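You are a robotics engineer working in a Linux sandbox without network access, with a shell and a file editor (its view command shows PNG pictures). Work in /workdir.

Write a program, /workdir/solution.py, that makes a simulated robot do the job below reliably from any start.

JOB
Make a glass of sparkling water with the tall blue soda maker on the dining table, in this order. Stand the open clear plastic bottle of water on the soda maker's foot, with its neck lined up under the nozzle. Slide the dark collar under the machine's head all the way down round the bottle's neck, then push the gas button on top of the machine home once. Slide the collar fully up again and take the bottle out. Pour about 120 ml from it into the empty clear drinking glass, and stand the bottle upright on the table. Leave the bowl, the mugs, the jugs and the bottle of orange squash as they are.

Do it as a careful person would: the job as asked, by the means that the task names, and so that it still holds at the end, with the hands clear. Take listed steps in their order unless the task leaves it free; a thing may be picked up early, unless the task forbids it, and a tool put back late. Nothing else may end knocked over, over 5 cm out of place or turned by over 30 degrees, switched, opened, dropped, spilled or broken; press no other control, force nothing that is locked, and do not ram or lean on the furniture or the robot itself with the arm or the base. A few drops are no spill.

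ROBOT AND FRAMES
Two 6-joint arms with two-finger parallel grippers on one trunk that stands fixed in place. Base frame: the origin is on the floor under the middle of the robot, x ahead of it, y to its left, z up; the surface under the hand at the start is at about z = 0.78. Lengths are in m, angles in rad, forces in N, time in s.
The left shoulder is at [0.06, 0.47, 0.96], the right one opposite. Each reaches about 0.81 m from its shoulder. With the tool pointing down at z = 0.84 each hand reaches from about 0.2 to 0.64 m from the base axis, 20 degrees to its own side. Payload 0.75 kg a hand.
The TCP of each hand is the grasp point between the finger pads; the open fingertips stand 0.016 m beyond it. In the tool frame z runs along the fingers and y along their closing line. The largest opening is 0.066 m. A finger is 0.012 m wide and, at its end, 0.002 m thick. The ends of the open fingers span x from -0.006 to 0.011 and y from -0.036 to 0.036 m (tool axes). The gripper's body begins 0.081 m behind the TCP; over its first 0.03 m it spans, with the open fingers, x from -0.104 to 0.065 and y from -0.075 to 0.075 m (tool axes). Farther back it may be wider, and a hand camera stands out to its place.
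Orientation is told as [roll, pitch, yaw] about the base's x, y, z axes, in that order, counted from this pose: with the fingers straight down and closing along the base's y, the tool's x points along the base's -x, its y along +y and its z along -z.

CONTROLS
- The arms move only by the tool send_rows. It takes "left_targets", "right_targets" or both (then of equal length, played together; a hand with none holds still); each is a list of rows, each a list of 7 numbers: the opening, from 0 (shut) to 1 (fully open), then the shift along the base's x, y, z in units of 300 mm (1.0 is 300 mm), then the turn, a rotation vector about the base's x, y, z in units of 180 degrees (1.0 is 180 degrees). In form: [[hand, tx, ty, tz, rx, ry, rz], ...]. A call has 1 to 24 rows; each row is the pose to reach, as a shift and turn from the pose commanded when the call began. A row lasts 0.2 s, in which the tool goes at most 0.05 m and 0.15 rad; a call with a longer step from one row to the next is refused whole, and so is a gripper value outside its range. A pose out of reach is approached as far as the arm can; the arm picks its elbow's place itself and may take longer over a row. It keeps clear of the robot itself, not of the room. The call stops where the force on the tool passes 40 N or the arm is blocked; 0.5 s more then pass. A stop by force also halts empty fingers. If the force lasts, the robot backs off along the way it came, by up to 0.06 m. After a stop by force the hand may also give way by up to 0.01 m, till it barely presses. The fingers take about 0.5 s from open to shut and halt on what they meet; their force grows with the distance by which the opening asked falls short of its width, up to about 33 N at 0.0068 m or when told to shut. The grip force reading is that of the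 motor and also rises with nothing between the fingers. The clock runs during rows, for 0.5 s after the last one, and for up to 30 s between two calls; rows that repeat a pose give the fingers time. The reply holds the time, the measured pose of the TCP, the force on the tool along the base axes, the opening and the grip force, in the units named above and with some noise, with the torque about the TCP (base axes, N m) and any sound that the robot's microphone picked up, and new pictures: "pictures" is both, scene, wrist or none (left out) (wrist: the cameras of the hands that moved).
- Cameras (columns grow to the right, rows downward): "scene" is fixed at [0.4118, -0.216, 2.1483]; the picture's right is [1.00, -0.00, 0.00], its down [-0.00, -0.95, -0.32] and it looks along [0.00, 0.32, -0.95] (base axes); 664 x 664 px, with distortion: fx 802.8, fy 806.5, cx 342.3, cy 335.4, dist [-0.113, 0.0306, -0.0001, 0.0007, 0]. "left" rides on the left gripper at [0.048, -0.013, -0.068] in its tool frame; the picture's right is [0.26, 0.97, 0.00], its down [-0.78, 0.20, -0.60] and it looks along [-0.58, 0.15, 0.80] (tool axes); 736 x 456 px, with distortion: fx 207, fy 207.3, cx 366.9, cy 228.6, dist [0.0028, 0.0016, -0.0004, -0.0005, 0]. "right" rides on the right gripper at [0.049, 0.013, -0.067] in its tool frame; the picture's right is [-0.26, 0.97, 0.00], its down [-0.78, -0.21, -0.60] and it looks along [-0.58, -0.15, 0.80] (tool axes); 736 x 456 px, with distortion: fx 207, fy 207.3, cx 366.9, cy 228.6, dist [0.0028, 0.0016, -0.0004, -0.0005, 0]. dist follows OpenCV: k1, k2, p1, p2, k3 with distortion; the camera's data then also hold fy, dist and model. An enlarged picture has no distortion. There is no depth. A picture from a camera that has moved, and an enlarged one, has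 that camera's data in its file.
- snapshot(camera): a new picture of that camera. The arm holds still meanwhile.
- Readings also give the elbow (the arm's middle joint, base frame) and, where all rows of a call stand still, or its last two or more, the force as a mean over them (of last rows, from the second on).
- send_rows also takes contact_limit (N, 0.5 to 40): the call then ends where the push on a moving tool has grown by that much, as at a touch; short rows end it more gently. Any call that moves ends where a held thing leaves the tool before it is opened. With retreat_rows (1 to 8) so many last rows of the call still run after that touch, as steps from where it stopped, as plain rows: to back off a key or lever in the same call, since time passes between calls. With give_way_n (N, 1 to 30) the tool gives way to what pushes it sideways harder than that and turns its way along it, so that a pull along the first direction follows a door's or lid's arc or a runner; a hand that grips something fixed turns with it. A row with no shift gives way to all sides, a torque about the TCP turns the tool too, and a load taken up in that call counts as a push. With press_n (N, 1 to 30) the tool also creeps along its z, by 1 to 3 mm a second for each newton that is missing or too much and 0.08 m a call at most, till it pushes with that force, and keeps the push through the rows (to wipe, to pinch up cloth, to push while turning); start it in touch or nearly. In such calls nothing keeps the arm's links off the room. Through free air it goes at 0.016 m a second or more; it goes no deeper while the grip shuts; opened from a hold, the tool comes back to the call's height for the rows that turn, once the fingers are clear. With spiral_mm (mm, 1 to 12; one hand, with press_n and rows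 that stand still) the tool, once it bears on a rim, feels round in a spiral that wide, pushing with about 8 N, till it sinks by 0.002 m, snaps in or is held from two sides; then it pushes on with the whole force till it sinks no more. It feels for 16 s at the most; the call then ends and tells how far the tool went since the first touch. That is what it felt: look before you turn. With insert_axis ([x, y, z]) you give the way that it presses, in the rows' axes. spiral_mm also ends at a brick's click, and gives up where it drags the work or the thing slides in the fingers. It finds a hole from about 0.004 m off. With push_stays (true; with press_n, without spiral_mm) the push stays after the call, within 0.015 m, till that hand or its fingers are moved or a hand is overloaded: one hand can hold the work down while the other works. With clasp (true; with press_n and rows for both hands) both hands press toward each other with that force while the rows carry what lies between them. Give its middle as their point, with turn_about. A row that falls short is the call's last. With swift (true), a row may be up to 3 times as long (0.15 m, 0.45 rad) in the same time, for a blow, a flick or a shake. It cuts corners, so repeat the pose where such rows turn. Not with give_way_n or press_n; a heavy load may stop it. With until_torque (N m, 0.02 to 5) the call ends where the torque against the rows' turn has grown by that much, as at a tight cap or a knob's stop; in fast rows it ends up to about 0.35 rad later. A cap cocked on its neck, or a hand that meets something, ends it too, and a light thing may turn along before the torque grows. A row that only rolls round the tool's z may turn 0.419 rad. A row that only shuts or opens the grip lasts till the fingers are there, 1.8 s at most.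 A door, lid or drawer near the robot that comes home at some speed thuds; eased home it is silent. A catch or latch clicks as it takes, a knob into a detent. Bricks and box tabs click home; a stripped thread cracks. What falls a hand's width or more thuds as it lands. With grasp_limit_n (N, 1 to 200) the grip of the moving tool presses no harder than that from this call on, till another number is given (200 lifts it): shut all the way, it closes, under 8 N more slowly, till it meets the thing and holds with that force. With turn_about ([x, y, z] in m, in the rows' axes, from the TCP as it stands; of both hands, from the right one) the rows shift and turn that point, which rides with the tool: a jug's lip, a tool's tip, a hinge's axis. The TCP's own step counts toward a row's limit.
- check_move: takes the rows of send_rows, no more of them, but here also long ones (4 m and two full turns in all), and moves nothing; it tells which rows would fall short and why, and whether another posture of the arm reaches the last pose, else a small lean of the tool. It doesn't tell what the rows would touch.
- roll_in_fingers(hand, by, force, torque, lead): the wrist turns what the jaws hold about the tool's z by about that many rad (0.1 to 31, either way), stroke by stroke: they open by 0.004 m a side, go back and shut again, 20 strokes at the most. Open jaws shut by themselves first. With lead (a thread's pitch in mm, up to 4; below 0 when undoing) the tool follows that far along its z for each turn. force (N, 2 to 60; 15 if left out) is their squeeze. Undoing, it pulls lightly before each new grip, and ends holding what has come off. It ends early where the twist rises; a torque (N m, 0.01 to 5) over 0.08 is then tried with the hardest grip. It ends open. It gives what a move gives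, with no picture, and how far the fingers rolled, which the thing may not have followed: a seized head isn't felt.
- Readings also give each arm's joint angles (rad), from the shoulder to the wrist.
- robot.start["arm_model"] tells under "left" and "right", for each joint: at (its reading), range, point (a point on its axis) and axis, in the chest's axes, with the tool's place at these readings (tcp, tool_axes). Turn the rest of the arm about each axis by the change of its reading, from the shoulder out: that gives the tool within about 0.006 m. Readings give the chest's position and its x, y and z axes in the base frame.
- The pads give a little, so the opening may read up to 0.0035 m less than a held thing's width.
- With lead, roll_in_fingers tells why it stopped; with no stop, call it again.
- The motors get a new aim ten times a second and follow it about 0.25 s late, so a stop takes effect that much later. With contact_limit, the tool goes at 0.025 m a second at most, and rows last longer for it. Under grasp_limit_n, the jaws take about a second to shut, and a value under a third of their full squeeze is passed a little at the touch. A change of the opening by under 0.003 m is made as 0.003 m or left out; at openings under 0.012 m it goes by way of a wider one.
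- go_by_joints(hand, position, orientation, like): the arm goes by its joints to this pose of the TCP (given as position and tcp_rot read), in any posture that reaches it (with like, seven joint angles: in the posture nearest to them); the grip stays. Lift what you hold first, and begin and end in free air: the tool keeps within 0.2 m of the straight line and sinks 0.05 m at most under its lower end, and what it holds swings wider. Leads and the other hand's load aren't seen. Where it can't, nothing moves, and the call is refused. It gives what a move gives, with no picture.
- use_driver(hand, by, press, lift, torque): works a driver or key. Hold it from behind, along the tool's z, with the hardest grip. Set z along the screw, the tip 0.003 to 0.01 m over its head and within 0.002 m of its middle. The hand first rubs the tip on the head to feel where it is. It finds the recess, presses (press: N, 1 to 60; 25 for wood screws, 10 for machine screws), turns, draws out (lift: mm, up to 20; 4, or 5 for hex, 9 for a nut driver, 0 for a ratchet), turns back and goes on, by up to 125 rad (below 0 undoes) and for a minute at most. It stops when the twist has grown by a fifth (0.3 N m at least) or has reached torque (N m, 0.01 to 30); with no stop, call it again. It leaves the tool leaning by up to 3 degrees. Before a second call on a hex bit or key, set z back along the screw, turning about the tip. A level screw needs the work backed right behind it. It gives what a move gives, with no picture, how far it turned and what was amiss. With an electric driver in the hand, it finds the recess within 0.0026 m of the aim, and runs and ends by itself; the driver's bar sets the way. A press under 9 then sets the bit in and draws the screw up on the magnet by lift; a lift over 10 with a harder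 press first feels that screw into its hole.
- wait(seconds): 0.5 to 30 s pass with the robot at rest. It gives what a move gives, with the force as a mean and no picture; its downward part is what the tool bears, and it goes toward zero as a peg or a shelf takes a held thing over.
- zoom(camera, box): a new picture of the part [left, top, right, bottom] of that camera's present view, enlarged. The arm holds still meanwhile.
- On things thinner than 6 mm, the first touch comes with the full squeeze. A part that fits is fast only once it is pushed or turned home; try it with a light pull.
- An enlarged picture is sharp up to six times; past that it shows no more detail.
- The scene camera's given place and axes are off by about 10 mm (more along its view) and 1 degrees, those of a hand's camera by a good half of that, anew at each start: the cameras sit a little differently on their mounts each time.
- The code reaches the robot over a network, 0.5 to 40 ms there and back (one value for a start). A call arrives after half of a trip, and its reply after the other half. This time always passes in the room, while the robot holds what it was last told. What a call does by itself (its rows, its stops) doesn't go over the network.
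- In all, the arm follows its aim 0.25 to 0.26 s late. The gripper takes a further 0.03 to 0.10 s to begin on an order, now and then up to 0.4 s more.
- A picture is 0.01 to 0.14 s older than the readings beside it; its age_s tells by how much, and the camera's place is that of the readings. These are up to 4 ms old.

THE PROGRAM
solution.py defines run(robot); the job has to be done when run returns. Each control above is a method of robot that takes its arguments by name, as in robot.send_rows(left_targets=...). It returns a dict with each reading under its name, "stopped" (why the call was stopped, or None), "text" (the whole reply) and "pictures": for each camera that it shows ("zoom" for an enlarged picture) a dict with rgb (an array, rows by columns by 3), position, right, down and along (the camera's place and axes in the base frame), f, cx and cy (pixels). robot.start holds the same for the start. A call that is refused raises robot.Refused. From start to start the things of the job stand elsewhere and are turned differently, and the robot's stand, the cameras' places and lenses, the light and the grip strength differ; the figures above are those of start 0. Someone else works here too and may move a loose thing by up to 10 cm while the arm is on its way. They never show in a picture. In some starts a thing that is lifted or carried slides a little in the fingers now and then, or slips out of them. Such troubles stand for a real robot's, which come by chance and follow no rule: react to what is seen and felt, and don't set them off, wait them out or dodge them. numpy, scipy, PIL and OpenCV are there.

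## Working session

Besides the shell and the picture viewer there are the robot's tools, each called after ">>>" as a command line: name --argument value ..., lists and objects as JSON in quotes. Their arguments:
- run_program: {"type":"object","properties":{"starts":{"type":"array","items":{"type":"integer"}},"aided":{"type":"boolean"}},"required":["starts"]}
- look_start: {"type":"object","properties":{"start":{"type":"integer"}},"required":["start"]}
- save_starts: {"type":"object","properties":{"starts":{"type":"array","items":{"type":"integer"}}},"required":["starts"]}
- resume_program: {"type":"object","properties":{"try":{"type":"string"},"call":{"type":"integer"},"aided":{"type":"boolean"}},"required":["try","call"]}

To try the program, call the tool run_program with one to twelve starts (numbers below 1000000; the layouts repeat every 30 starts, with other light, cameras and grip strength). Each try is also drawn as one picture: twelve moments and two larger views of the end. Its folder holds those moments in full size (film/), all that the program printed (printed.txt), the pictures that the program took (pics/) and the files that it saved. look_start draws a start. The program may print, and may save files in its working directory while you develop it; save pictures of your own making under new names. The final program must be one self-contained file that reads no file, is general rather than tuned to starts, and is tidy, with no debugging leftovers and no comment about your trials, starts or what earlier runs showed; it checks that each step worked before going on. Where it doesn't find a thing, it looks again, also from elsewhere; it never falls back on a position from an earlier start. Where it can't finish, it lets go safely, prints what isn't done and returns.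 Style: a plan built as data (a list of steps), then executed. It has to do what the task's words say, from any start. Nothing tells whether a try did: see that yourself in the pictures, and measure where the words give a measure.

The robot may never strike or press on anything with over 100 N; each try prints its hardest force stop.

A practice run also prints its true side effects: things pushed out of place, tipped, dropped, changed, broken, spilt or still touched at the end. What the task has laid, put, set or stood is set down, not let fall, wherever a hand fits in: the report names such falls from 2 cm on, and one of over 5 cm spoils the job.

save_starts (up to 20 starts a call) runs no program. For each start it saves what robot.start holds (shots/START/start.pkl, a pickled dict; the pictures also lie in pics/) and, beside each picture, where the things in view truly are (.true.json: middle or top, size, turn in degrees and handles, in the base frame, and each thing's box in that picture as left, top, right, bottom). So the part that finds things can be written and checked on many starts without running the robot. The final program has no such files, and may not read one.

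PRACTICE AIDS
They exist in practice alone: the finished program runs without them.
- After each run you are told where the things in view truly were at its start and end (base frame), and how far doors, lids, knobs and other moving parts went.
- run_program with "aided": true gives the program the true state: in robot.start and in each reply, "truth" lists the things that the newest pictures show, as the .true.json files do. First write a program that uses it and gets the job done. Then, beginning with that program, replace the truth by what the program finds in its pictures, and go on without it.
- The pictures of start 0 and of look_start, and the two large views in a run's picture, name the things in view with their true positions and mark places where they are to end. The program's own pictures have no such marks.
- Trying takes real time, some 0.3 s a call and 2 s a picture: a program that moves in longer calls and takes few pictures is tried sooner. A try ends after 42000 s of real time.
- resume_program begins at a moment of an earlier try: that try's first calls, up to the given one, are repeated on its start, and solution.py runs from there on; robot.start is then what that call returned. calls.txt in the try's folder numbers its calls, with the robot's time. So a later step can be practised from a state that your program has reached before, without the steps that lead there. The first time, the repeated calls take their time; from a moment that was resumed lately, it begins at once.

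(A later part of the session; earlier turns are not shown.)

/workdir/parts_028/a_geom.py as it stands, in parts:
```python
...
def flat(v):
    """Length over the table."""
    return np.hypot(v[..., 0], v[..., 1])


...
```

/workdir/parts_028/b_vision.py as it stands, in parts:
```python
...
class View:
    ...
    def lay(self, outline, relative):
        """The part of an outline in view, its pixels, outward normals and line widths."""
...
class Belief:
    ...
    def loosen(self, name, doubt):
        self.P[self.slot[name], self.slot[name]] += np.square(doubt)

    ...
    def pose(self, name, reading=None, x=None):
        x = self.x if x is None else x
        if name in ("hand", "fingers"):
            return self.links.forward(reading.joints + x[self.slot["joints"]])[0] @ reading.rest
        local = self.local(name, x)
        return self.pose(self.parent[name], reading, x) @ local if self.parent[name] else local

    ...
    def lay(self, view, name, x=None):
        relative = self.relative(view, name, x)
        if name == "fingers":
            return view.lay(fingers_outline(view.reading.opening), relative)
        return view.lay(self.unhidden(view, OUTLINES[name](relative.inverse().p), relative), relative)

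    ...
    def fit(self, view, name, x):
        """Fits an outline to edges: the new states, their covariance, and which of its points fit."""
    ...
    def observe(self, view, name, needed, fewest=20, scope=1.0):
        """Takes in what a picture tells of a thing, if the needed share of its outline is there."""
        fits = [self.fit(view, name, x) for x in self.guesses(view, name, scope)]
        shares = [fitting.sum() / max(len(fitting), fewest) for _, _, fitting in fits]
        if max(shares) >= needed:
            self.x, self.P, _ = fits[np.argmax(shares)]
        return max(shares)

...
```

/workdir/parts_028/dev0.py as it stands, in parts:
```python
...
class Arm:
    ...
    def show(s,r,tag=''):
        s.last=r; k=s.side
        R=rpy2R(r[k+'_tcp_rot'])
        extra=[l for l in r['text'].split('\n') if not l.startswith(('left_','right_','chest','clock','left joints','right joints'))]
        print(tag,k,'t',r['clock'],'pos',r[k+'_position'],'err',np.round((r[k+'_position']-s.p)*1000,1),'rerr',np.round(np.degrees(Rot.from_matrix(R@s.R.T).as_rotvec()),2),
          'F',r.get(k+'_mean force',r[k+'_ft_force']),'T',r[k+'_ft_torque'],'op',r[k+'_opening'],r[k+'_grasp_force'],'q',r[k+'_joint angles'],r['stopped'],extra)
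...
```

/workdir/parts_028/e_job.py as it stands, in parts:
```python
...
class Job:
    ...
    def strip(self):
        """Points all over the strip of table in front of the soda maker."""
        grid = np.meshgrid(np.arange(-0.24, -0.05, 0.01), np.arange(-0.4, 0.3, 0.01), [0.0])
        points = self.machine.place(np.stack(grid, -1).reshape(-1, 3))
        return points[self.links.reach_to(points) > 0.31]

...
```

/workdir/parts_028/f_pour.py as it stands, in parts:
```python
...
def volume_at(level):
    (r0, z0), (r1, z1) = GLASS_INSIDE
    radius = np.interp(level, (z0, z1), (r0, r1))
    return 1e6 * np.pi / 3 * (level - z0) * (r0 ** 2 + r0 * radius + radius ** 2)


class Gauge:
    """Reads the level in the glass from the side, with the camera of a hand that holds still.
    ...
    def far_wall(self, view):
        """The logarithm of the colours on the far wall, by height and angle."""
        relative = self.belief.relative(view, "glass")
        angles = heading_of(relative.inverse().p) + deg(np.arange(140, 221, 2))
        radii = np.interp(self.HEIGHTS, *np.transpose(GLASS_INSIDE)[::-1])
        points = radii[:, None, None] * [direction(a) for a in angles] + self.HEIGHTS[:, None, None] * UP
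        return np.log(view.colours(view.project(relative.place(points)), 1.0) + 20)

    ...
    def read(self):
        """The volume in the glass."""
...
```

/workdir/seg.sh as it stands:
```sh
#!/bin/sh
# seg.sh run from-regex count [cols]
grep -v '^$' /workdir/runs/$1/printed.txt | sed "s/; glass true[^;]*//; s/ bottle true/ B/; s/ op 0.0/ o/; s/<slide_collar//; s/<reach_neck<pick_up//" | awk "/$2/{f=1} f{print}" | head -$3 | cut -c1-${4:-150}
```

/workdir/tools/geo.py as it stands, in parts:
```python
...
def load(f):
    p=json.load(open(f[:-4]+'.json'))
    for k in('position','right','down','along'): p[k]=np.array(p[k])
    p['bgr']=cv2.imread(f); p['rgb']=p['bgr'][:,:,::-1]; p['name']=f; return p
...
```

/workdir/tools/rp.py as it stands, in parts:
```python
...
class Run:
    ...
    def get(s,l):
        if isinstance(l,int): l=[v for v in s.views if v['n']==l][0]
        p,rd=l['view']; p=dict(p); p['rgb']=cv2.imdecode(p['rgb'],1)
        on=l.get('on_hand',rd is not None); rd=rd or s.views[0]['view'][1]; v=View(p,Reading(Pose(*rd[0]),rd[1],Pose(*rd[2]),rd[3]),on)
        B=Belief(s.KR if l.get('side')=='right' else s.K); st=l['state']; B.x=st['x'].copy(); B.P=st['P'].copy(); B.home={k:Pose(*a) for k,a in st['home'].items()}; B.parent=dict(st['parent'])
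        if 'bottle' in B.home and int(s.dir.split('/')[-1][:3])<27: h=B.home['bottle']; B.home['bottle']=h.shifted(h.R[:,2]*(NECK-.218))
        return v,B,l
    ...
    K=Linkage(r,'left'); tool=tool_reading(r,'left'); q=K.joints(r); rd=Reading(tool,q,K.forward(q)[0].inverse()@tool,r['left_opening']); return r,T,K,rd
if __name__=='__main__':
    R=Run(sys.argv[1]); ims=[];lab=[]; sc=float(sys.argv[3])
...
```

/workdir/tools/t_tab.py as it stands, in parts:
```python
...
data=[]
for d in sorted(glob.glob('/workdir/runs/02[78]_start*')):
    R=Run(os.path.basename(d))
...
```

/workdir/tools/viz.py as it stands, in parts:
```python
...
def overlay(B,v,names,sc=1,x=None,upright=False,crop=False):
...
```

```bash
cd /workdir; for s in 31 34 38 45; do echo "== $s"; grep -v '^$' runs/028_start$s/printed.txt | awk '/Done: stand the bottle under/{exit} {print}' | grep -B16 "not under the nozzle" | sed "s/; glass true[^;]*//; s/ bottle true/ B/; s/<seat_bottle//; s/ roll [0-9.]*//; s/; collar.*//; s/ op 0.0/ o/" | cut -c1-190 | head -17; done
```

```text
== 31
   53 look ('bottle',) -> 1.0 [0.97, 0.72] base [-20.9, -12.6, 21.7] held [3.5, 0.4, -0.8] [0.8, -0.6] lean [-0.1, -0.0] B [-21.0, -11.0, 133.0] tilt 1 err [-0.0, -1.6, 2.7]
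54 t48 move<shift [-0.3, -1.0, 238.9] F[-16, 7, -1] pitch 0.6 o35
   55 look ('bottle',) -> 1.0 [0.97, 0.68] base [-1.1, 0.4, 22.8] held [3.5, 0.2, -0.7] [0.7, -0.3] lean [0.1, -0.3] B [0.0, 0.0, 134.0] tilt 1 err [-0.8, -0.2, 2.8]
56 t49 move<settle<set_down [1.0, -1.5, 237.5] F[-14, 6, 1] pitch 0.7 o35
   57 look ('bottle',) -> 1.0 [0.97, 0.66] base [0.7, 0.6, 20.7] held [3.7, 0.3, -0.8] [0.7, -0.5] lean [-0.1, -0.4] B [1.0, 1.0, 132.0] tilt 1 err [-0.5, -1.2, 2.7]
58 t51 move<set_down [1.7, -1.3, 236.0] F[4, -2, 4] pitch 0.0 o35
59 t52 move<push<set_down [1.3, -1.2, 236.1] F[3, -1, 5] pitch -0.6 o35
60 t52 push<set_down [1.5, -1.3, 236.0] F[1, 1, 5] pitch -1.1 o35
61 t53 push<set_down [1.4, -1.4, 236.0] F[-1, 0, 7] pitch -1.6 o35
62 t54 set_grip<let_go<set_down [1.4, -1.4, 236.0] F[-1, 2, 4] pitch -1.7 o35
63 t56 set_grip<let_go<set_down [1.5, -1.2, 236.5] F[-2, 0, 3] pitch -1.9 o66
64 t57 move<glide<let_go<set_down [-15.8, 8.8, 240.2] F[13, -8, -6] pitch -2.7 o66
65 t58 move<glide<let_go<set_down [-33.1, 17.6, 236.5] F[14, -7, -5] pitch -2.2 o66
66 t59 move<glide<let_go<set_down [-51.8, 27.2, 237.3] F[14, -8, -6] pitch -2.3 o66
   67 look ('bottle',) -> 1.0 [0.67, 0.7] base [4.7, -0.1, 15.2] B [4.0, 0.0, 130.0] tilt 0 err [0.7, -0.1, -0.8]
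68 t62 move<let_go<set_down [-139.3, 75.9, 233.7] F[11, -8, -7] pitch -2.6 o66
Trying to stand the bottle under the nozzle: the bottle's neck is not under the nozzle.
== 34
59 t52 move<settle<set_down [0.6, 1.4, 238.1] F[15, -8, -15] pitch -0.9 o344
   60 look ('bottle',) -> 1.0 [0.94, 0.68] base [1.3, 1.0, 20.2] held [4.0, 0.7, -2.5] [1.9, 0.1] lean [-0.6, 0.7] B [-1.0, 5.0, 133.0] tilt 1 err [1.0, -2.6, 1.2]
61 t53 move<settle<set_down [-2.1, -1.2, 236.9] F[17, -7, -14] pitch -0.9 o344
62 t54 move<settle<set_down [-1.6, 2.0, 238.8] F[15, -7, -15] pitch -1.0 o344
   63 look ('bottle',) -> 1.0 [0.94, 0.62] base [-1.4, 0.5, 21.4] held [3.8, 0.8, -2.7] [1.7, 0.0] lean [-0.7, 0.8] B [-4.0, 5.0, 135.0] tilt 1 err [1.2, -3.0, 0.3]
64 t56 move<set_down [-1.8, 1.5, 235.6] F[2, -1, 4] pitch -1.0 o344
65 t58 move<push<set_down [-1.7, 1.2, 234.0] F[2, -1, 4] pitch -1.1 o344
66 t58 push<set_down [-1.6, 1.2, 234.0] F[-4, 3, 6] pitch -1.6 o344
67 t59 push<set_down [-1.5, 1.2, 233.9] F[0, 0, 8] pitch -2.1 o344
68 t60 set_grip<let_go<set_down [-1.5, 1.2, 234.0] F[0, 0, 3] pitch -2.1 o344
69 t63 set_grip<let_go<set_down [-1.5, 1.2, 234.5] F[0, 0, 2] pitch -2.3 o659
70 t64 move<glide<let_go<set_down [-20.1, 10.4, 234.1] F[12, -8, -7] pitch -2.4 o659
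71 t65 move<glide<let_go<set_down [-36.6, 18.4, 234.0] F[14, -8, -6] pitch -2.1 o659
72 t66 move<glide<let_go<set_down [-55.0, 28.6, 235.0] F[12, -7, -6] pitch -2.2 o659
   73 look ('bottle',) -> 1.0 [0.72, 0.7] base [-0.1, 5.8, 15.3] B [-2.0, 7.0, 130.0] tilt 0 err [1.8, -1.2, -0.7]
74 t68 move<let_go<set_down [-141.1, 76.0, 234.3] F[10, -5, -6] pitch -2.7 o659
Trying to stand the bottle under the nozzle: the bottle's neck is not under the nozzle.
== 38
   67 look ('bottle',) -> 1.0 [0.9, 0.67] base [-5.7, -0.1, 22.1] held [3.2, -0.2, -1.3] [0.8, -1.1] lean [0.7, 0.6] B [-4.0, 1.0, 137.0] tilt 0 err [-0.3, 0.3, -0.9]
68 t62 move<settle<set_down [1.0, 3.3, 237.2] F[-15, 8, -2] pitch 1.5 o35
69 t63 move<settle<set_down [4.2, 3.8, 236.7] F[-15, 6, -1] pitch 1.6 o35
   70 look ('bottle',) -> 1.0 [0.97, 0.66] base [0.8, 1.9, 20.7] held [2.8, -0.2, -1.0] [0.7, -1.2] lean [0.6, 0.5] B [2.0, 3.0, 136.0] tilt 0 err [-0.1, 0.0, -1.3]
71 t64 move<set_down [4.3, 3.7, 232.9] F[3, -2, 4] pitch 1.1 o35
72 t65 move<push<set_down [4.3, 3.7, 233.8] F[0, -1, 3] pitch 0.4 o35
73 t66 push<set_down [4.6, 3.9, 231.3] F[2, -1, 4] pitch 0.2 o35
74 t67 push<set_down [4.4, 4.1, 231.3] F[2, -2, 6] pitch -0.3 o35
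75 t68 push<set_down [4.4, 4.1, 231.2] F[2, -3, 6] pitch -0.8 o35
76 t69 set_grip<let_go<set_down [4.4, 4.1, 231.2] F[-6, 1, 0] pitch -0.8 o35
77 t71 set_grip<let_go<set_down [4.5, 4.1, 231.4] F[-4, 0, 3] pitch -0.8 o66
78 t72 move<glide<let_go<set_down [-13.0, 12.5, 230.3] F[14, -7, -8] pitch -1.0 o66
79 t73 move<glide<let_go<set_down [-31.0, 21.5, 231.5] F[13, -8, -7] pitch -1.1 o66
80 t74 move<glide<let_go<set_down [-49.4, 31.4, 232.2] F[14, -8, -7] pitch -1.0 o66
   81 look ('bottle',) -> 1.0 [0.75, 0.68] base [6.3, 0.6, 15.4] B [6.0, 1.0, 130.0] tilt 0 err [0.2, -0.2, -0.6]
82 t77 move<let_go<set_down [-138.2, 77.7, 230.7] F[13, -5, -8] pitch -1.0 o66
Trying to stand the bottle under the nozzle: the bottle's neck is not under the nozzle.
== 45
60 t52 move<settle<set_down [4.9, -1.9, 241.7] F[-16, 6, -3] pitch -0.4 o347
   61 look ('bottle',) -> 1.0 [0.96, 0.77] base [-0.9, 0.7, 20.4] held [8.3, 0.5, -2.5] [0.3, 1.4] lean [1.0, -0.4] B [2.0, -1.0, 140.0] tilt 0 err [-0.9, 1.0, -5.6]
62 t54 move<settle<set_down [6.5, -2.8, 242.9] F[-16, 6, -2] pitch -0.4 o347
   63 look ('bottle',) -> 1.0 [0.91, 0.74] base [0.4, -0.2, 21.6] held [8.3, 0.3, -2.3] [0.3, 1.5] lean [1.2, -0.3] B [4.0, -2.0, 142.0] tilt 0 err [-1.3, 1.1, -6.4]
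64 t55 move<set_down [6.8, -2.6, 238.4] F[3, -2, 4] pitch -0.7 o347
65 t56 move<push<set_down [6.3, -2.2, 237.4] F[3, -1, 4] pitch -0.7 o347
66 t57 push<set_down [5.7, -2.0, 233.7] F[4, -2, 2] pitch -0.7 o347
67 t58 push<set_down [6.1, -1.8, 231.2] F[3, 0, 4] pitch -1.0 o347
68 t59 push<set_down [6.2, -1.8, 231.1] F[0, -1, 7] pitch -1.5 o347
69 t60 push<set_down [6.3, -1.7, 231.0] F[-1, -1, 7] pitch -2.0 o347
70 t61 set_grip<let_go<set_down [6.1, -2.0, 231.1] F[-1, 0, 5] pitch -2.1 o347
71 t62 set_grip<let_go<set_down [6.0, -2.2, 231.6] F[-2, 0, 4] pitch -2.3 o658
72 t64 move<glide<let_go<set_down [-21.1, 9.2, 232.1] F[16, -7, -7] pitch -2.6 o658
73 t65 move<glide<let_go<set_down [-49.3, 21.2, 233.2] F[13, -6, -8] pitch -2.5 o658
   74 look ('bottle',) -> 1.0 [0.84, 0.68] base [6.4, -2.4, 15.0] B [5.0, -2.0, 130.0] tilt 0 err [1.4, -0.3, -1.0]
75 t67 move<let_go<set_down [-142.1, 60.3, 229.8] F[13, -6, -8] pitch -2.4 o658
Trying to stand the bottle under the nozzle: the bottle's neck is not under the nozzle.
```

```bash
cd /workdir; python3 - <<'E'
import re,glob,numpy as np
rows=[]
for f in sorted(glob.glob('runs/02[5678]_start*/printed.txt')):
    L=[l for l in open(f).read().split('\n') if l.strip()]
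    last=None; hand=None
    for l in L:
        m=re.search(r"look \('bottle.*base \[(.*?)\] held \[(.*?)\] \[.*?\] lean \[(.*?)\]",l)
        if m: last=[np.array(eval(g)) for g in m.groups()]; h0=hand; continue
        m=re.search(r"^\d+ t\d+ (\S+) \[(.*?)\]",l)
        if m:
            hand=np.array(eval(m.group(2)))
            if 'set_grip<let_go<set_down<seat' in m.group(1): h1=hand
        m=re.search(r"look \('bottle.*base \[(.*?)\] bottle true \[(.*?)\]",l)
        if m and last is not None:
            b=np.array(eval(m.group(1))); t=np.array(eval(m.group(2)))
            if abs(t[2]-130)<2 and np.hypot(*t[:2])<15 and np.hypot(*last[0][:2])<8:
                rows.append(np.r_[last[0][:2],np.radians(last[2])*213,(h1-h0)[:2],t[:2],b[:2]]); print(f[5:17],np.round(rows[-1],1))
            last=None
R=np.array(rows)
for k in (0,.3,.5,.7,1):
    e=R[:,6:8]-(R[:,:2]+k*R[:,2:4]); print(k,e.mean(0).round(1),e.std(0).round(1)); e=e-R[:,4:6]; print('   less hand drift',e.mean(0).round(1),e.std(0).round(1))
print('final look error',(R[:,8:]-R[:,6:8]).mean(0),(R[:,8:]-R[:,6:8]).std(0))
E
```

```text
026_start0/p [ 0.4 -0.9  0.4  0.7 -0.9 -0.2  3.   1.   3.1 -0.3]
026_start2/p [ 0.6  0.   1.1 -0.4 -1.5  0.8  1.   1.   0.3  0.5]
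027_start0/p [-0.2 -1.   0.7 -1.1  1.2  0.5  3.  -1.   3.4 -1.6]
027_start2/p [-0.7  1.2  1.9  1.1  1.2  0.2  1.   3.   0.6  2.6]
027_start6/p [-0.2 -0.3  1.1 -1.9  0.5  0.3  2.  -1.   3.2 -2. ]
027_start7/p [ 2.3  0.8 -1.5  1.1  0.6  0.3  3.   2.   3.   2.5]
028_start10/ [-0.8  0.5  2.6  0.4 -2.6  1.   1.   1.   1.3  0.2]
028_start31/ [ 0.7  0.6 -0.4 -1.5  0.5  0.3  4.   0.   4.7 -0.1]
028_start31/ [ 0.2 -0.9  2.2 -0.7  0.2 -1.3  2.  -3.   1.7 -3.2]
028_start33/ [ 0.8  0.5 -0.4 -1.1  1.4  2.   2.   2.   3.   1.7]
028_start34/ [-1.4  0.5 -2.6  3.   0.1 -0.8 -2.   7.  -0.1  5.8]
028_start34/ [-0.7 -0.5 -1.5  2.6  0.2  2.6 -4.   4.  -1.5  3.8]
028_start34/ [-4.2  3.7 -1.9  1.5  1.   0.8 -3.   5.  -6.2  7. ]
028_start35/ [-0.5  0.9 -0.   0.7  0.3 -0.2  3.  -1.   2.8 -2.1]
028_start38/ [0.8 1.9 2.2 1.9 0.3 0.3 6.  1.  6.3 0.6]
028_start38/ [ 1.5  1.   3.7 -0.   1.6  0.5  3.   1.   3.7  1.4]
028_start41/ [-0.8  0.7  1.9 -2.6 -2.3  0.2  3.  -1.   3.5 -1.3]
028_start42/ [-0.6  0.6  1.9 -1.1  0.9  2.1  0.   3.  -0.5  2.3]
028_start43/ [-1.5  1.8  1.5 -1.5 -1.3  0.2  0.   0.   0.2 -0.3]
028_start44/ [ 0.3  0.7  0.7 -0.4  0.3  2.2  2.   3.   2.5  2.1]
028_start45/ [ 0.4 -0.2  4.5 -1.1 -0.5  0.6  5.  -2.   6.4 -2.4]
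028_start45/ [ 0.8  0.6  3.7 -5.6 -0.5 -0.6  6.  -3.   6.5 -3.6]
028_start45/ [ 0.6 -0.6  0.4  0.4 -3.5  0.6  2.  -3.   3.  -3.1]
028_start9/p [-0.2  0.1 -1.9  1.1  0.9  2.5  3.   3.   3.1  3. ]
0 [2.  0.4] [1.8 2.3]
   less hand drift [ 2.1 -0.2] [2.3 2.1]
0.3 [1.8 0.5] [1.6 2. ]
   less hand drift [ 1.8 -0.1] [2.1 1.8]
0.5 [1.6 0.5] [1.6 1.8]
   less hand drift [ 1.7 -0.1] [2.  1.6]
0.7 [1.4 0.6] [1.6 1.8]
   less hand drift [ 1.5 -0.1] [2.  1.6]
1 [1.2 0.6] [1.8 1.7]
   less hand drift [ 1.2 -0. ] [2.1 1.6]
final look error [ 0.33333333 -0.35416667] [1.04069955 0.6614247 ]
```

```bash
cd /workdir; ./seg.sh 028_start43 "Done: slide the collar up" 14 260; echo ...; grep -v '^$' runs/028_start43/printed.txt | grep -A1 -B3 "glass is not" | cut -c1-260 | head -24; python3 - <<'E'
import sys; sys.path.insert(0,'/workdir/tools')
from rp import *
R=Run('028_start43'); ims=[]; lab=[]
for l in R.views:
    if 'zero' in l['by'] and 'glass' in l['tag']:
        v,B,l=R.get(l); im=overlay(B,v,['glass'],1); s=B.observe(v,'glass',0); print(l['n'],s,np.sqrt(np.diag(B.P)[B.slot['glass']]).round(4)); 
        ims.append(cv2.resize(np.ascontiguousarray(im[::-1,::-1]),(320,320))); ims.append(cv2.resize(overlay(B,v,['glass'],1,upright=True),(320,320))); lab+= [str(l['n']),f'{s:.2f}']
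show(ims[:2]+ims[-4:],3,1,lab[:2]+lab[-4:])
E
```

```text
Done: slide the collar up.
161 t178 swing<rise<park<prepare<_prepare2<watch_glass [-226.6, 104.9, 341.1] F[12, -8, 2] pitch 4.6 roll 5.2 o361
162 t180 swing<rise<park<prepare<_prepare2<watch_glass [-214.5, 445.6, 340.1] F[12, 6, 2] pitch 4.7 roll 5.3 o361
   163 locate ('glass',) -> 1.0 [0.86, 0.86, 0.86] B [1.0, 0.0, 130.0] tilt 0 err [8.6, 5.8, -0.7]; collar 0.0/-0.0013
165 t185 swing<rise<go<set_up<prepare<_prepare2<watch_glass [-204.9, -664.9, 338.7] F[13, -1, 4] pitch 5.0 roll 5.0 o661
166 t187 swing<rise<go<set_up<prepare<_prepare2<watch_glass [-403.8, -343.6, 342.0] F[2, 2, 0] pitch 4.2 roll 4.2 o661
167 t189 move<go<set_up<prepare<_prepare2<watch_glass [-340.4, -196.3, 207.3] F[-6, -13, -1] pitch 26.0 roll 26.0 o661
   168 look ('machine',) -> 1.0 [1.0, 0.77, 0.8] B [1.0, 0.0, 130.0] tilt 0 err [8.6, 5.8, -0.7]; collar 0.0/-0.0000
Done: point the right hand's camera at the glass.
170 t190 swing<rise<go<take_out [-215.7, 446.2, 338.6] F[6, 4, -2] pitch 4.8 roll 5.5 o361
171 t192 swing<rise<go<take_out [-219.4, 128.2, 342.7] F[-5, 4, 2] pitch 3.8 roll 4.7 o361
172 t194 move<go<take_out [-133.6, 80.1, 224.1] F[-12, 4, 6] pitch 0.6 roll 1.3 o361
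173 t196 set_grip<take_out [-132.6, 79.6, 224.8] F[-9, 3, 5] pitch 0.0 roll 1.1 o661
174 t197 move<settle<halt<take_out [-130.7, 81.5, 223.3] F[-3, 0, -13] pitch 0.6 roll 1.0 o661
...
   227 look ('machine',) -> 1.0 [0.73, 0.83] bottle true [-203.0, 133.0, 118.0] tilt 70 err [212.6, -127.2, 11.3]; glass true [-229.0, 242.0, 48.0] tilt 0 err [8.6, 7.0, -0.2]; collar 0.0001/-0.0000
229 t258 tip_to<pour [-193.9, 117.2, 241.5] F[-6, 13, -1] pitch 0.6 roll 6.4 op 0.0358
230 t262 move<pour [-191.5, 105.3, 239.0] F[12, -8, -13] pitch 0.2 roll 3.5 op 0.0356
Trying to pour 120 ml into the glass: the glass is not where it was seen.
231 t263 move<glide<recover [-192.2, 102.4, 239.9] F[-11, 7, -4] pitch 0.2 roll 3.0 op 0.0356
--
   300 look ('machine',) -> 1.0 [0.72, 0.79] bottle true [-202.0, 133.0, 119.0] tilt 70 err [27.8, -43.5, -4.8]; glass true [-229.0, 242.0, 48.0] tilt 0 err [8.9, 7.8, -0.1]; collar 0.0001/-0.0000
302 t341 tip_to<pour [-194.5, 117.2, 239.3] F[-5, 14, 0] pitch -1.3 roll 3.7 op 0.0358
303 t345 move<pour [-192.2, 106.5, 239.9] F[14, -9, -18] pitch -1.7 roll 2.0 op 0.0358
Trying to pour 120 ml into the glass: the glass is not where it was seen.
304 t346 move<glide<recover [-192.5, 104.7, 239.2] F[-12, 6, 4] pitch -1.7 roll 1.7 op 0.0358
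--
376 t425 tip_to<pour [-195.2, 120.4, 239.9] F[-6, 13, 0] pitch 0.4 roll 6.9 op 0.037
377 t425 tip_to<pour [-195.2, 117.0, 238.3] F[-5, 12, 0] pitch 0.2 roll 5.6 op 0.037
378 t429 move<pour [-192.5, 107.6, 238.9] F[12, -8, -16] pitch -0.1 roll 4.0 op 0.0367
Trying to pour 120 ml into the glass: the glass is not where it was seen.
379 t430 move<glide<recover [-191.5, 108.1, 238.5] F[-14, 4, 1] pitch -0.3 roll 4.1 op 0.0367
--
447 t504 tip_to<pour [-196.1, 121.4, 241.9] F[-6, 13, -1] pitch -0.6 roll 6.6 op 0.0364
448 t505 tip_to<pour [-195.5, 119.4, 241.7] F[-7, 12, -2] pitch -0.6 roll 5.3 op 0.0364
449 t509 move<pour [-191.4, 110.7, 237.8] F[14, -9, -18] pitch -0.3 roll 3.3 op 0.0364
Trying to pour 120 ml into the glass: the glass is not where it was seen.
450 t510 move<glide<recover [-192.8, 108.5, 238.2] F[-1, 2, 3] pitch -0.5 roll 2.7 op 0.0364
228 0.20212765957446807 [0.0013 0.0021 0.0003 0.001  0.001  0.001 ]
301 0.2765957446808511 [0.0013 0.002  0.0003 0.001  0.001  0.001 ]
375 0.2872340425531915 [0.0013 0.002  0.0003 0.001  0.001  0.001 ]
446 0.24468085106382978 [0.0013 0.0021 0.0003 0.001  0.001  0.001 ]
521 0.8085106382978723 [0.0015 0.0017 0.0003 0.001  0.001  0.001 ]
```

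View /workdir/view/a.png

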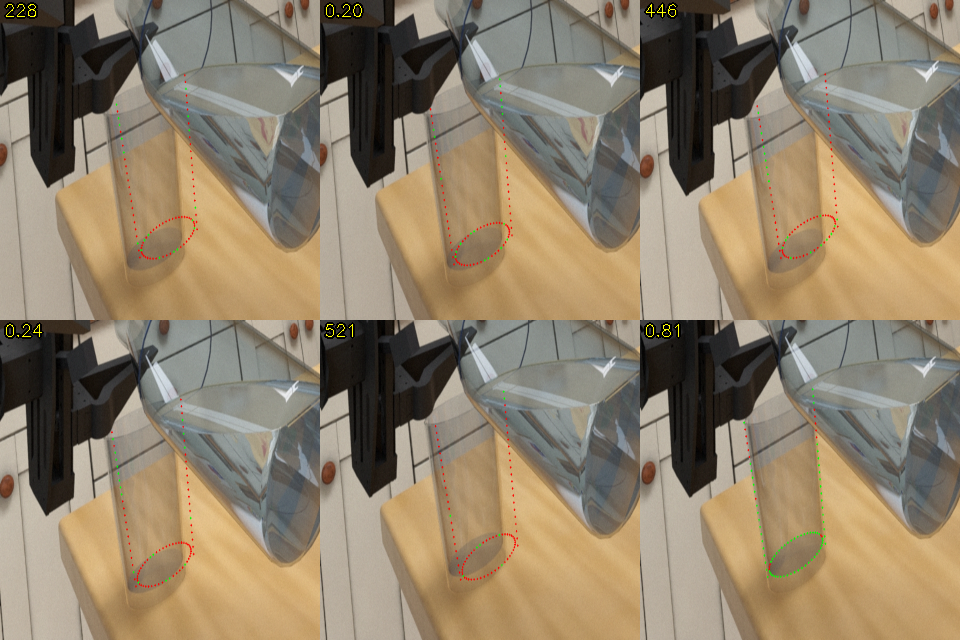

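```bash
cd /workdir; cat > tools/t_blue.py <<'E'
import sys; sys.path.insert(0,'/workdir/tools')
import rp; from rp import *
import os
from multiprocessing import Pool
old=rp.edge_strength
def new(kind,inner,middle,outer):
    if kind not in ('clear','ring','faint'): return old(kind,inner,middle,outer)
    if kind=='ring': inner,outer=middle,np.minimum(inner,outer)
    darker=2*(outer-inner)/(outer+inner+30)
    return np.where(outer[...,2]>1.2*outer[...,0],darker[...,2],darker[...,0])/{"clear":.10,"faint":.04,"ring":.12}[kind]
def job(d):
    R=Run(os.path.basename(d)); out=[]; k=0
    for l in R.views:
        if 'bottle' in l['tag'] and 'after' in l and l['side']=='left':
            a=l['after']; held=a['parent'].get('bottle')=='hand'
            if held:
                k+=1
                if k%3: continue
            v,B,l=R.get(dict(l,state=a)); p=B.pose('bottle',v.reading).p
            near=flat(p-B.pose('machine').p)<.03
            if l['truth']['soda bottle']['tilt']>30 and not held: continue
            B.loosen('bottle',[.002,.002,0,0,0,0]); r=[]
            for f in (old,new):
                rp.edge_strength=f; x,P,fit=B.fit(v,'bottle',B.x); r.append(fit.sum()/max(len(fit),20 if v.on_hand else 120))
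            out.append((v.on_hand,held,near,*r))
    return out
o=np.array(sum(Pool(os.cpu_count()).map(job,sorted(glob.glob('/workdir/runs/028_start*'))),[]))
for hand in (0,1):
  for held in (0,1):
    for near in (0,1):
        m=(o[:,0]==hand)&(o[:,1]==held)&(o[:,2]==near)
        if m.any(): print('hand',hand,'held',held,'on foot',near,m.sum(),'old',np.percentile(o[m,3],[0,10,50]).round(2),'new',np.percentile(o[m,4],[0,10,50]).round(2))
E
nproc; time OMP_NUM_THREADS=1 OPENBLAS_NUM_THREADS=1 python3 tools/t_blue.py
```

```text
2multiprocessing.pool.RemoteTraceback: 
"""
Traceback (most recent call last):
  File "/workdir/tools/t_blue.py", line 19, in job
    v,B,l=R.get(dict(l,state=a)); p=B.pose('bottle',v.reading).p
                                    ~~~~~~^^^^^^^^^^^^^^^^^^^^
  File "<string>", line 492, in pose
  File "<string>", line 486, in local
KeyError: 'bottle'
"""

The above exception was the direct cause of the following exception:

Traceback (most recent call last):
  File "/workdir/tools/t_blue.py", line 27, in <module>
    o=np.array(sum(Pool(os.cpu_count()).map(job,sorted(glob.glob('/workdir/runs/028_start*'))),[]))
                   ~~~~~~~~~~~~~~~~~~~~~~~~^^^^^^^^^^^^^^^^^^^^^^^^^^^^^^^^^^^^^^^^^^^^^^^^^^^
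KeyError: 'bottle'

real	0m6.246s
user	0m7.846s
sys	0m0.464s
```

```bash
cd /workdir; sed -i "s/and 'after' in l and l\['side'\]=='left'/and 'after' in l and l['side']=='left' and 'bottle' in l['after']['home'] and not ('start9' in d and l['n']>190)/" tools/t_blue.py; time OMP_NUM_THREADS=1 OPENBLAS_NUM_THREADS=1 python3 tools/t_blue.py
```

```text
hand 0 held 0 on foot 0 87 old [0.   0.62 0.73] new [0.   0.62 0.74]
hand 0 held 0 on foot 1 10 old [0.45 0.46 0.53] new [0.41 0.45 0.52]
hand 0 held 1 on foot 0 15 old [0.69 0.71 0.77] new [0.69 0.71 0.78]
hand 1 held 0 on foot 0 89 old [0.5  0.66 0.75] new [0.5  0.68 0.76]
hand 1 held 0 on foot 1 98 old [0.25 0.57 0.66] new [0.25 0.58 0.67]
hand 1 held 1 on foot 0 99 old [0.49 0.65 0.74] new [0.49 0.66 0.75]
hand 1 held 1 on foot 1 35 old [0.55 0.59 0.65] new [0.54 0.58 0.64]
real	0m18.355s
user	0m33.062s
sys	0m0.547s
```

```bash
cd /workdir; python3 - <<'E'
import sys; sys.path.insert(0,'/workdir/tools')
from rp import *
ims=[];lab=[]
for run,n in (('028_start45',80),('028_start45',208),('028_start33',103),('028_start34',263),('028_start38',87),('028_start31',73)):
    R=Run(run); v,B,l=R.get(n); B.loosen('bottle',[.004,.004,0,0,0,0]); s=B.observe(v,'bottle',0,fewest=120); o=B.lay(v,'bottle')[0]
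    ims.append(overlay(B,v,['bottle'],1.2,crop=(400,400))); lab.append(f'{run} {n} {s:.2f} {len(o.kind)}')
show(ims,3,1,lab)
E
```

```text
(no output)
```

View /workdir/view/a.png

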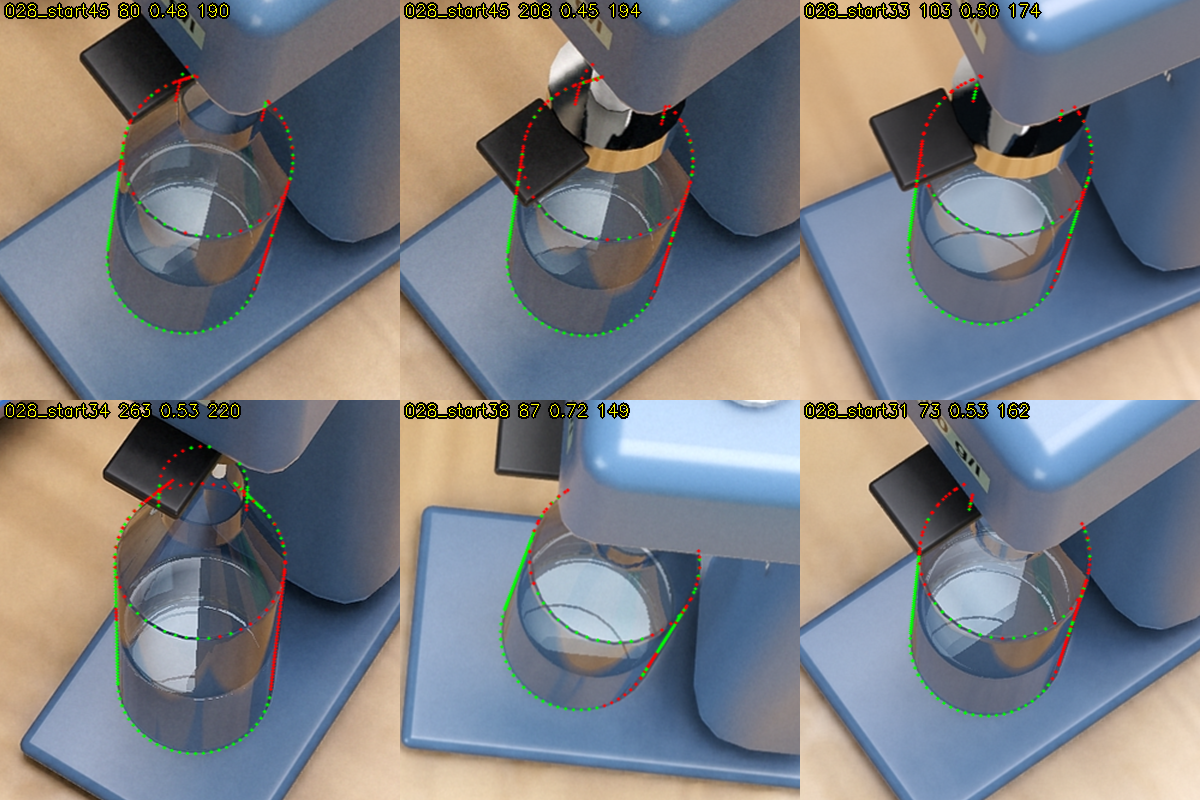

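```bash
cd /workdir; for d in runs/02[78]_start*; do echo "$d: $(grep "   gauge" $d/printed.txt | awk '{printf "%s@%s ", $2, $5}' | sed 's/^\(0@[0-9.]* \)*\(0@[0-9.]* \)/\2/')"; done; grep -v '^$' runs/028_start42/printed.txt | grep -B1 "   gauge" | tail -24 | cut -c1-150
```

```text
runs/027_start0: 0@84.2 -2@85.6 -4@86.6 18@88.2 52@89.0 69@89.1 86@89.2 103@89.2 108@89.3 115@89.3 119@79.9 
runs/027_start2: 0@83.7 -9@85.6 19@86.8 20@88.0 55@88.0 73@88.0 72@88.0 82@88.5 105@89.0 101@89.1 112@89.1 119@89.1 123@79.4 
runs/027_start6: 0@85.0 -2@86.1 -10@87.5 23@88.7 55@88.9 63@89.0 76@89.0 78@89.7 93@90.2 118@90.3 119@80.7 
runs/027_start7: 0@85.9 -9@87.1 10@88.7 47@88.8 66@88.8 72@88.8 86@89.4 94@89.4 97@89.4 108@89.6 108@89.7 115@89.8 119@89.8 126@80.3 
runs/028_start10: 0@84.3 2@85.3 12@86.1 19@86.8 28@86.8 36@87.6 66@88.3 72@88.4 80@88.4 94@89.2 103@89.2 116@89.2 118@79.8 
runs/028_start31: 0@84.4 2@85.4 2@86.2 15@86.3 8@87.0 24@87.8 42@87.9 62@87.9 63@88.0 75@88.7 84@88.8 103@88.8 97@88.9 103@88.9 112@89.9 121@90.0 128@80.9 
runs/028_start33: 0@84.1 2@85.0 2@85.5 12@86.0 14@86.5 25@87.1 35@87.7 52@88.1 57@88.1 67@88.7 85@89.1 92@89.2 100@89.2 114@89.3 112@80.5 
runs/028_start34: 0@85.3 2@86.4 22@87.1 24@87.5 36@88.2 52@89.0 67@89.0 81@89.0 82@89.1 98@89.1 101@89.1 105@89.3 125@90.3 125@81.1 
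runs/028_start35: 0@84.0 2@85.8 2@86.1 32@86.9 30@86.9 31@86.9 48@87.4 55@87.9 63@88.1 77@88.9 89@89.0 93@89.0 81@89.0 104@89.0 105@89.2 122@89.2 122@80.0 
runs/028_start38: 0@84.0 26@85.2 20@85.3 28@85.9 41@86.3 46@87.0 54@87.2 67@88.5 90@89.1 112@89.3 123@79.6 
runs/028_start41: 0@84.5 2@85.5 2@86.2 18@86.5 29@87.1 39@87.4 55@87.8 63@87.8 72@88.4 77@88.9 94@89.6 109@89.6 116@80.4 
runs/028_start42: 0@85.1 2@86.7 12@86.8 18@87.5 36@88.1 55@88.7 78@88.7 78@88.7 81@88.9 86@89.7 103@90.2 97@90.2 98@90.6 135@91.1 142@81.9 
runs/028_start43: 0@85.3 2@86.2 2@87.2 16@87.2 18@88.3 42@88.5 53@88.6 68@88.6 66@88.6 75@89.0 85@89.6 97@89.7 105@89.7 109@89.7 118@89.7 115@80.5 
runs/028_start44: 0@84.4 2@85.9 14@86.8 18@87.0 26@87.4 53@88.0 55@88.2 63@88.2 77@88.8 90@88.8 103@89.0 111@89.0 108@89.0 123@89.4 121@80.4 
runs/028_start45: 0@85.5 2@86.8 22@87.4 37@87.6 39@87.6 51@88.4 72@89.5 89@89.5 103@89.5 111@89.5 118@89.5 121@79.8 
runs/028_start9: 
   gauge 18 ml tilt 87.5 lip [-2.0, -3.6, 157.9]
264 t269 roll<trickle<pour [-173.2, 131.9, 156.8] F[0, 0, 3] pitch 2.4 roll 90.3 op 0.0348
   gauge 36 ml tilt 88.1 lip [-2.0, -3.6, 158.4]
266 t270 roll<trickle<pour [-173.1, 131.9, 156.5] F[0, 0, -6] pitch 2.5 roll 90.9 op 0.0348
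   gauge 55 ml tilt 88.7 lip [-1.9, -3.6, 158.0]
268 t271 roll<trickle<pour [-173.2, 131.8, 156.4] F[1, 2, -4] pitch 2.5 roll 91.0 op 0.0348
   gauge 78 ml tilt 88.7 lip [-2.0, -3.7, 157.9]
270 t272 roll<trickle<pour [-173.2, 131.8, 156.4] F[2, 1, -4] pitch 2.5 roll 91.0 op 0.0348
   gauge 78 ml tilt 88.7 lip [-2.0, -3.7, 157.9]
272 t273 roll<trickle<pour [-173.3, 131.8, 156.4] F[1, 1, -4] pitch 2.5 roll 91.1 op 0.0348
   gauge 81 ml tilt 88.9 lip [-2.1, -3.7, 157.9]
274 t274 roll<trickle<pour [-173.1, 131.2, 157.2] F[-2, -2, 3] pitch 2.2 roll 91.9 op 0.0348
   gauge 86 ml tilt 89.7 lip [-1.9, -4.2, 158.5]
276 t275 roll<trickle<pour [-173.0, 130.9, 157.5] F[-2, -1, 2] pitch 2.1 roll 92.4 op 0.0348
   gauge 103 ml tilt 90.2 lip [-1.8, -4.5, 158.7]
278 t276 roll<trickle<pour [-173.0, 131.0, 157.5] F[-2, -1, 2] pitch 2.1 roll 92.4 op 0.0348
   gauge 97 ml tilt 90.2 lip [-1.8, -4.4, 158.7]
280 t277 roll<trickle<pour [-172.9, 132.2, 157.0] F[0, 3, 3] pitch 2.2 roll 92.8 op 0.0348
   gauge 98 ml tilt 90.6 lip [-1.7, -3.3, 158.1]
282 t278 roll<trickle<pour [-173.1, 131.7, 157.0] F[-1, 3, 2] pitch 2.2 roll 93.3 op 0.0348
   gauge 135 ml tilt 91.1 lip [-1.9, -3.8, 158.0]
--
285 t281 wait<pour [-172.3, 132.2, 156.3] F[1, -1, -1] pitch 2.5 roll 84.1 op 0.0348
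   gauge 142 ml tilt 81.9 lip [-0.9, -3.6, 159.1]
```

```bash
cd /workdir; cat tools/t_gauge.py; python3 tools/t_gauge.py 028_start42
```

```text
import sys; sys.path.insert(0,'/workdir/tools')
from rp import *
src=open('/workdir/parts/f_pour.py').read().replace('        if steps.max() >','        self.changed, self.steps = changed, steps\n        if steps.max() >'); exec(src[:src.index('class Pouring')] if 'class Pouring' in src else src)
rows=[]
for a in sys.argv[1:]:
    run,ref=(a+':').split(':')[:2]; R=Run(run)
    fr=[l for l in R.views if l['by'].startswith('close_up<picture')]
    ref=int(ref) if ref else [l['n'] for l in fr if 'zero' in l['by']][0]
    v,B,l=R.get(ref); B.loosen('joints',.004); s=B.observe(v,'glass',.4)
    G=Gauge.__new__(Gauge); G.belief=B; G.level=GLASS_INSIDE[0][1]; G.before=G.far_wall(v); ims=[]; out=[]
    for l in fr:
        if l['n']<=ref or 'AFTER' in l['by']: continue
        v,_,_=R.get(l); G.picture=lambda:v; ml=G.read(); out.append(f"{l['n']}:{ml:.0f}({G.steps.max():.3f})")
        w=(np.exp(G.far_wall(v))-20).clip(0,255).astype(np.uint8)[:,:,::-1]; P=np.full((len(w),20,3),255,np.uint8)
        for y,x in enumerate(G.changed): cv2.line(P,(0,y),(int(x*130),y),(0,0,0))
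        im=np.ascontiguousarray(np.hstack([w,P])[::-1]); im=cv2.resize(im,None,fx=1,fy=1.5); y=int((G.HEIGHTS[-1]-G.level)/.0005*1.5); cv2.line(im,(30,y),(60,y),(0,0,255)); cv2.putText(im,str(l['n']),(0,10),0,.4,(0,0,255)); ims.append(im)
    print(run,'share',round(s,2),' '.join(out)); rows.append(np.hstack(ims[-26:]))
w=max(r.shape[1] for r in rows); cv2.imwrite('/workdir/view/a.png',np.vstack([np.pad(r,((0,0),(0,w-r.shape[1]),(0,0))) for r in rows]))
028_start42 share 0.91 233:0(0.000) 235:0(0.000) 237:0(0.000) 239:0(0.000) 241:0(0.000) 243:0(0.000) 245:0(0.000) 247:0(0.000) 249:0(0.000) 251:0(0.000) 253:0(-0.000) 255:0(-0.000) 257:0(-0.000) 259:2(0.080) 261:14(0.076) 263:18(0.090) 265:36(0.120) 267:55(0.122) 269:78(0.061) 271:78(0.118) 273:81(0.130) 275:86(0.119) 277:103(0.111) 279:97(0.085) 281:98(0.068) 283:136(0.072) 286:143(0.141)
```

View /workdir/view/a.png

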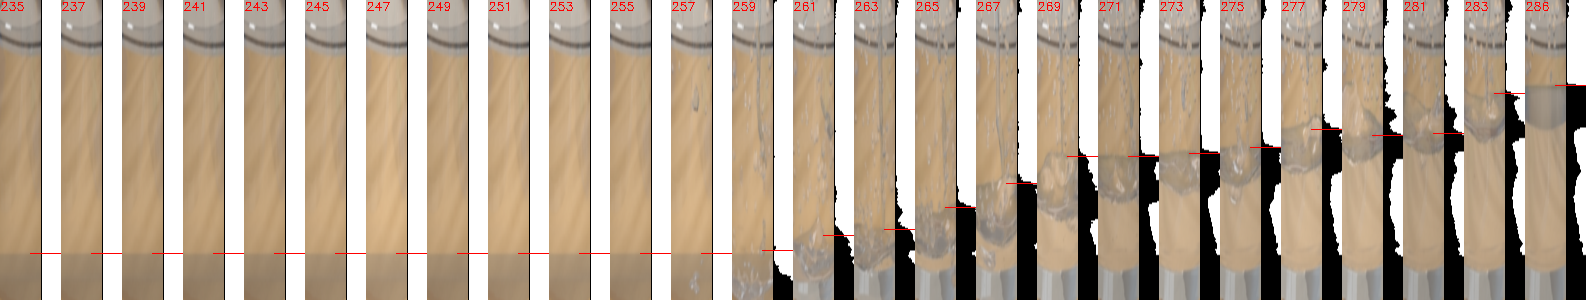

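```bash
cd /workdir; cat > tools/t_g3.py <<'E'
import sys; sys.path.insert(0,'/workdir/tools')
from rp import *
import os
src=open('/workdir/parts/f_pour.py').read(); exec(src[:src.index('class Pouring')])
if not os.path.exists('/tmp/walls.pkl'):
    D={}
    for d in sorted(glob.glob('/workdir/runs/02[78]_start*')):
        R=Run(os.path.basename(d)); fr=[l for l in R.views if l['by'].startswith('close_up<picture') and 'AFTER' not in l['by']]
        z=[l['n'] for l in fr if 'zero' in l['by']]
        if not z: continue
        v,B,l=R.get(z[-1]); B.observe(v,'glass',.4); G=Gauge.__new__(Gauge); G.belief=B
        D[os.path.basename(d)]=(G.far_wall(v),[G.far_wall(R.get(l)[0]) for l in fr if l['n']>z[-1]])
    pickle.dump(D,open('/tmp/walls.pkl','wb'))
D=pickle.load(open('/tmp/walls.pkl','rb')); H=Gauge.HEIGHTS
def series(before,walls,agg,cap,nb,na,back=.004,thr=.015):
    level=.005; out=[]; k=np.ones((5,3),np.uint8)
    for wall in walls:
        wall=wall-np.median((wall-before)[H>level],axis=0)
        beyond=wall-np.clip(wall,cv2.erode(before,k),cv2.dilate(before,k))
        ch=agg(np.minimum(np.linalg.norm(beyond,axis=-1),cap),axis=1)*.15/cap
        c=np.r_[0,np.cumsum(np.pad(ch,40,mode='edge'))]; i=np.arange(len(H))+40
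        steps=(c[i]-c[i-nb])/nb-(c[i+na]-c[i])/na
        steps*=(H>level-back)&(H<level+.02)
        if steps.max()>thr: level=max(H[steps.argmax()]-.001,.006)
        out.append(volume_at(level))
    return np.array(out)
if __name__=='__main__':
  for name,kw in dict(old=(np.median,.15,10,10),mean=(np.mean,.15,10,10),cap10=(np.median,.1,10,10),mean10=(np.mean,.1,10,10),mean07=(np.mean,.07,10,10),long=(np.median,.15,24,10),meanlong=(np.mean,.15,24,12),mean10long=(np.mean,.1,24,16),med10long=(np.median,.1,24,16)).items():
    r=[];fin=[];last=[]
    for run,(b,w) in D.items():
        s=series(b,w,*kw); fin.append(s[-1]); last.append(s[-1]-s[-2]); t=s[:-1][s[:-1]>30]; r+=list(t[1:-1]-(t[2:]+t[:-2])/2)
        if run.endswith('42'): s42=s[-8:]
    print(f'{name:11s} rough {np.std(r):.1f} max {np.abs(r).max():.0f} after-run {np.mean(last):.1f}+-{np.std(last):.1f}',np.round(fin).astype(int),s42.round().astype(int))
E
python3 tools/t_g3.py
```

```text
old         rough 5.7 max 17 after-run 3.1+-4.0 [116 121 116 123 118 128 112 125 122 123 116 142 115 121 121] [ 78  81  86 103  97  98 135 142]
mean        rough 6.2 max 18 after-run 2.7+-3.6 [116 121 116 123 118 128 112 125 122 123 116 142 115 121 121] [ 78  81  86 104  96  97 135 142]
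cap10       rough 5.6 max 19 after-run 2.7+-4.1 [118 121 116 123 118 128 112 125 122 123 116 142 115 121 121] [ 78  81  88 107 121 123 135 142]
mean10      rough 6.4 max 19 after-run 2.7+-3.7 [118 121 116 123 118 128 112 125 122 123 116 142 115 121 121] [ 78  81  88 105  97 125 135 142]
mean07      rough 6.4 max 19 after-run 2.7+-4.1 [118 122 116 123 119 128 112 125 122 123 116 143 115 121 121] [ 78  82  88 107  97 126 135 143]
long        rough 5.7 max 19 after-run 2.7+-4.2 [118 121 116 123 118 128 112 125 122 123 116 143 115 121 121] [ 78  81  88 107  98 122 135 143]
meanlong    rough 5.9 max 21 after-run 2.2+-4.2 [118 121 116 123 118 128 112 125 122 123 116 142 115 121 121] [ 78  82  88 108 115 123 135 142]
mean10long  rough 6.0 max 20 after-run 2.7+-4.4 [118 121 116 123 119 128 112 125 122 123 116 143 115 121 121] [ 78  82  88 107 116 123 133 143]
med10long   rough 5.5 max 19 after-run 3.0+-4.2 [118 122 116 123 119 128 112 126 122 123 116 143 115 121 121] [ 78  82  88 107 119 123 135 143]
```

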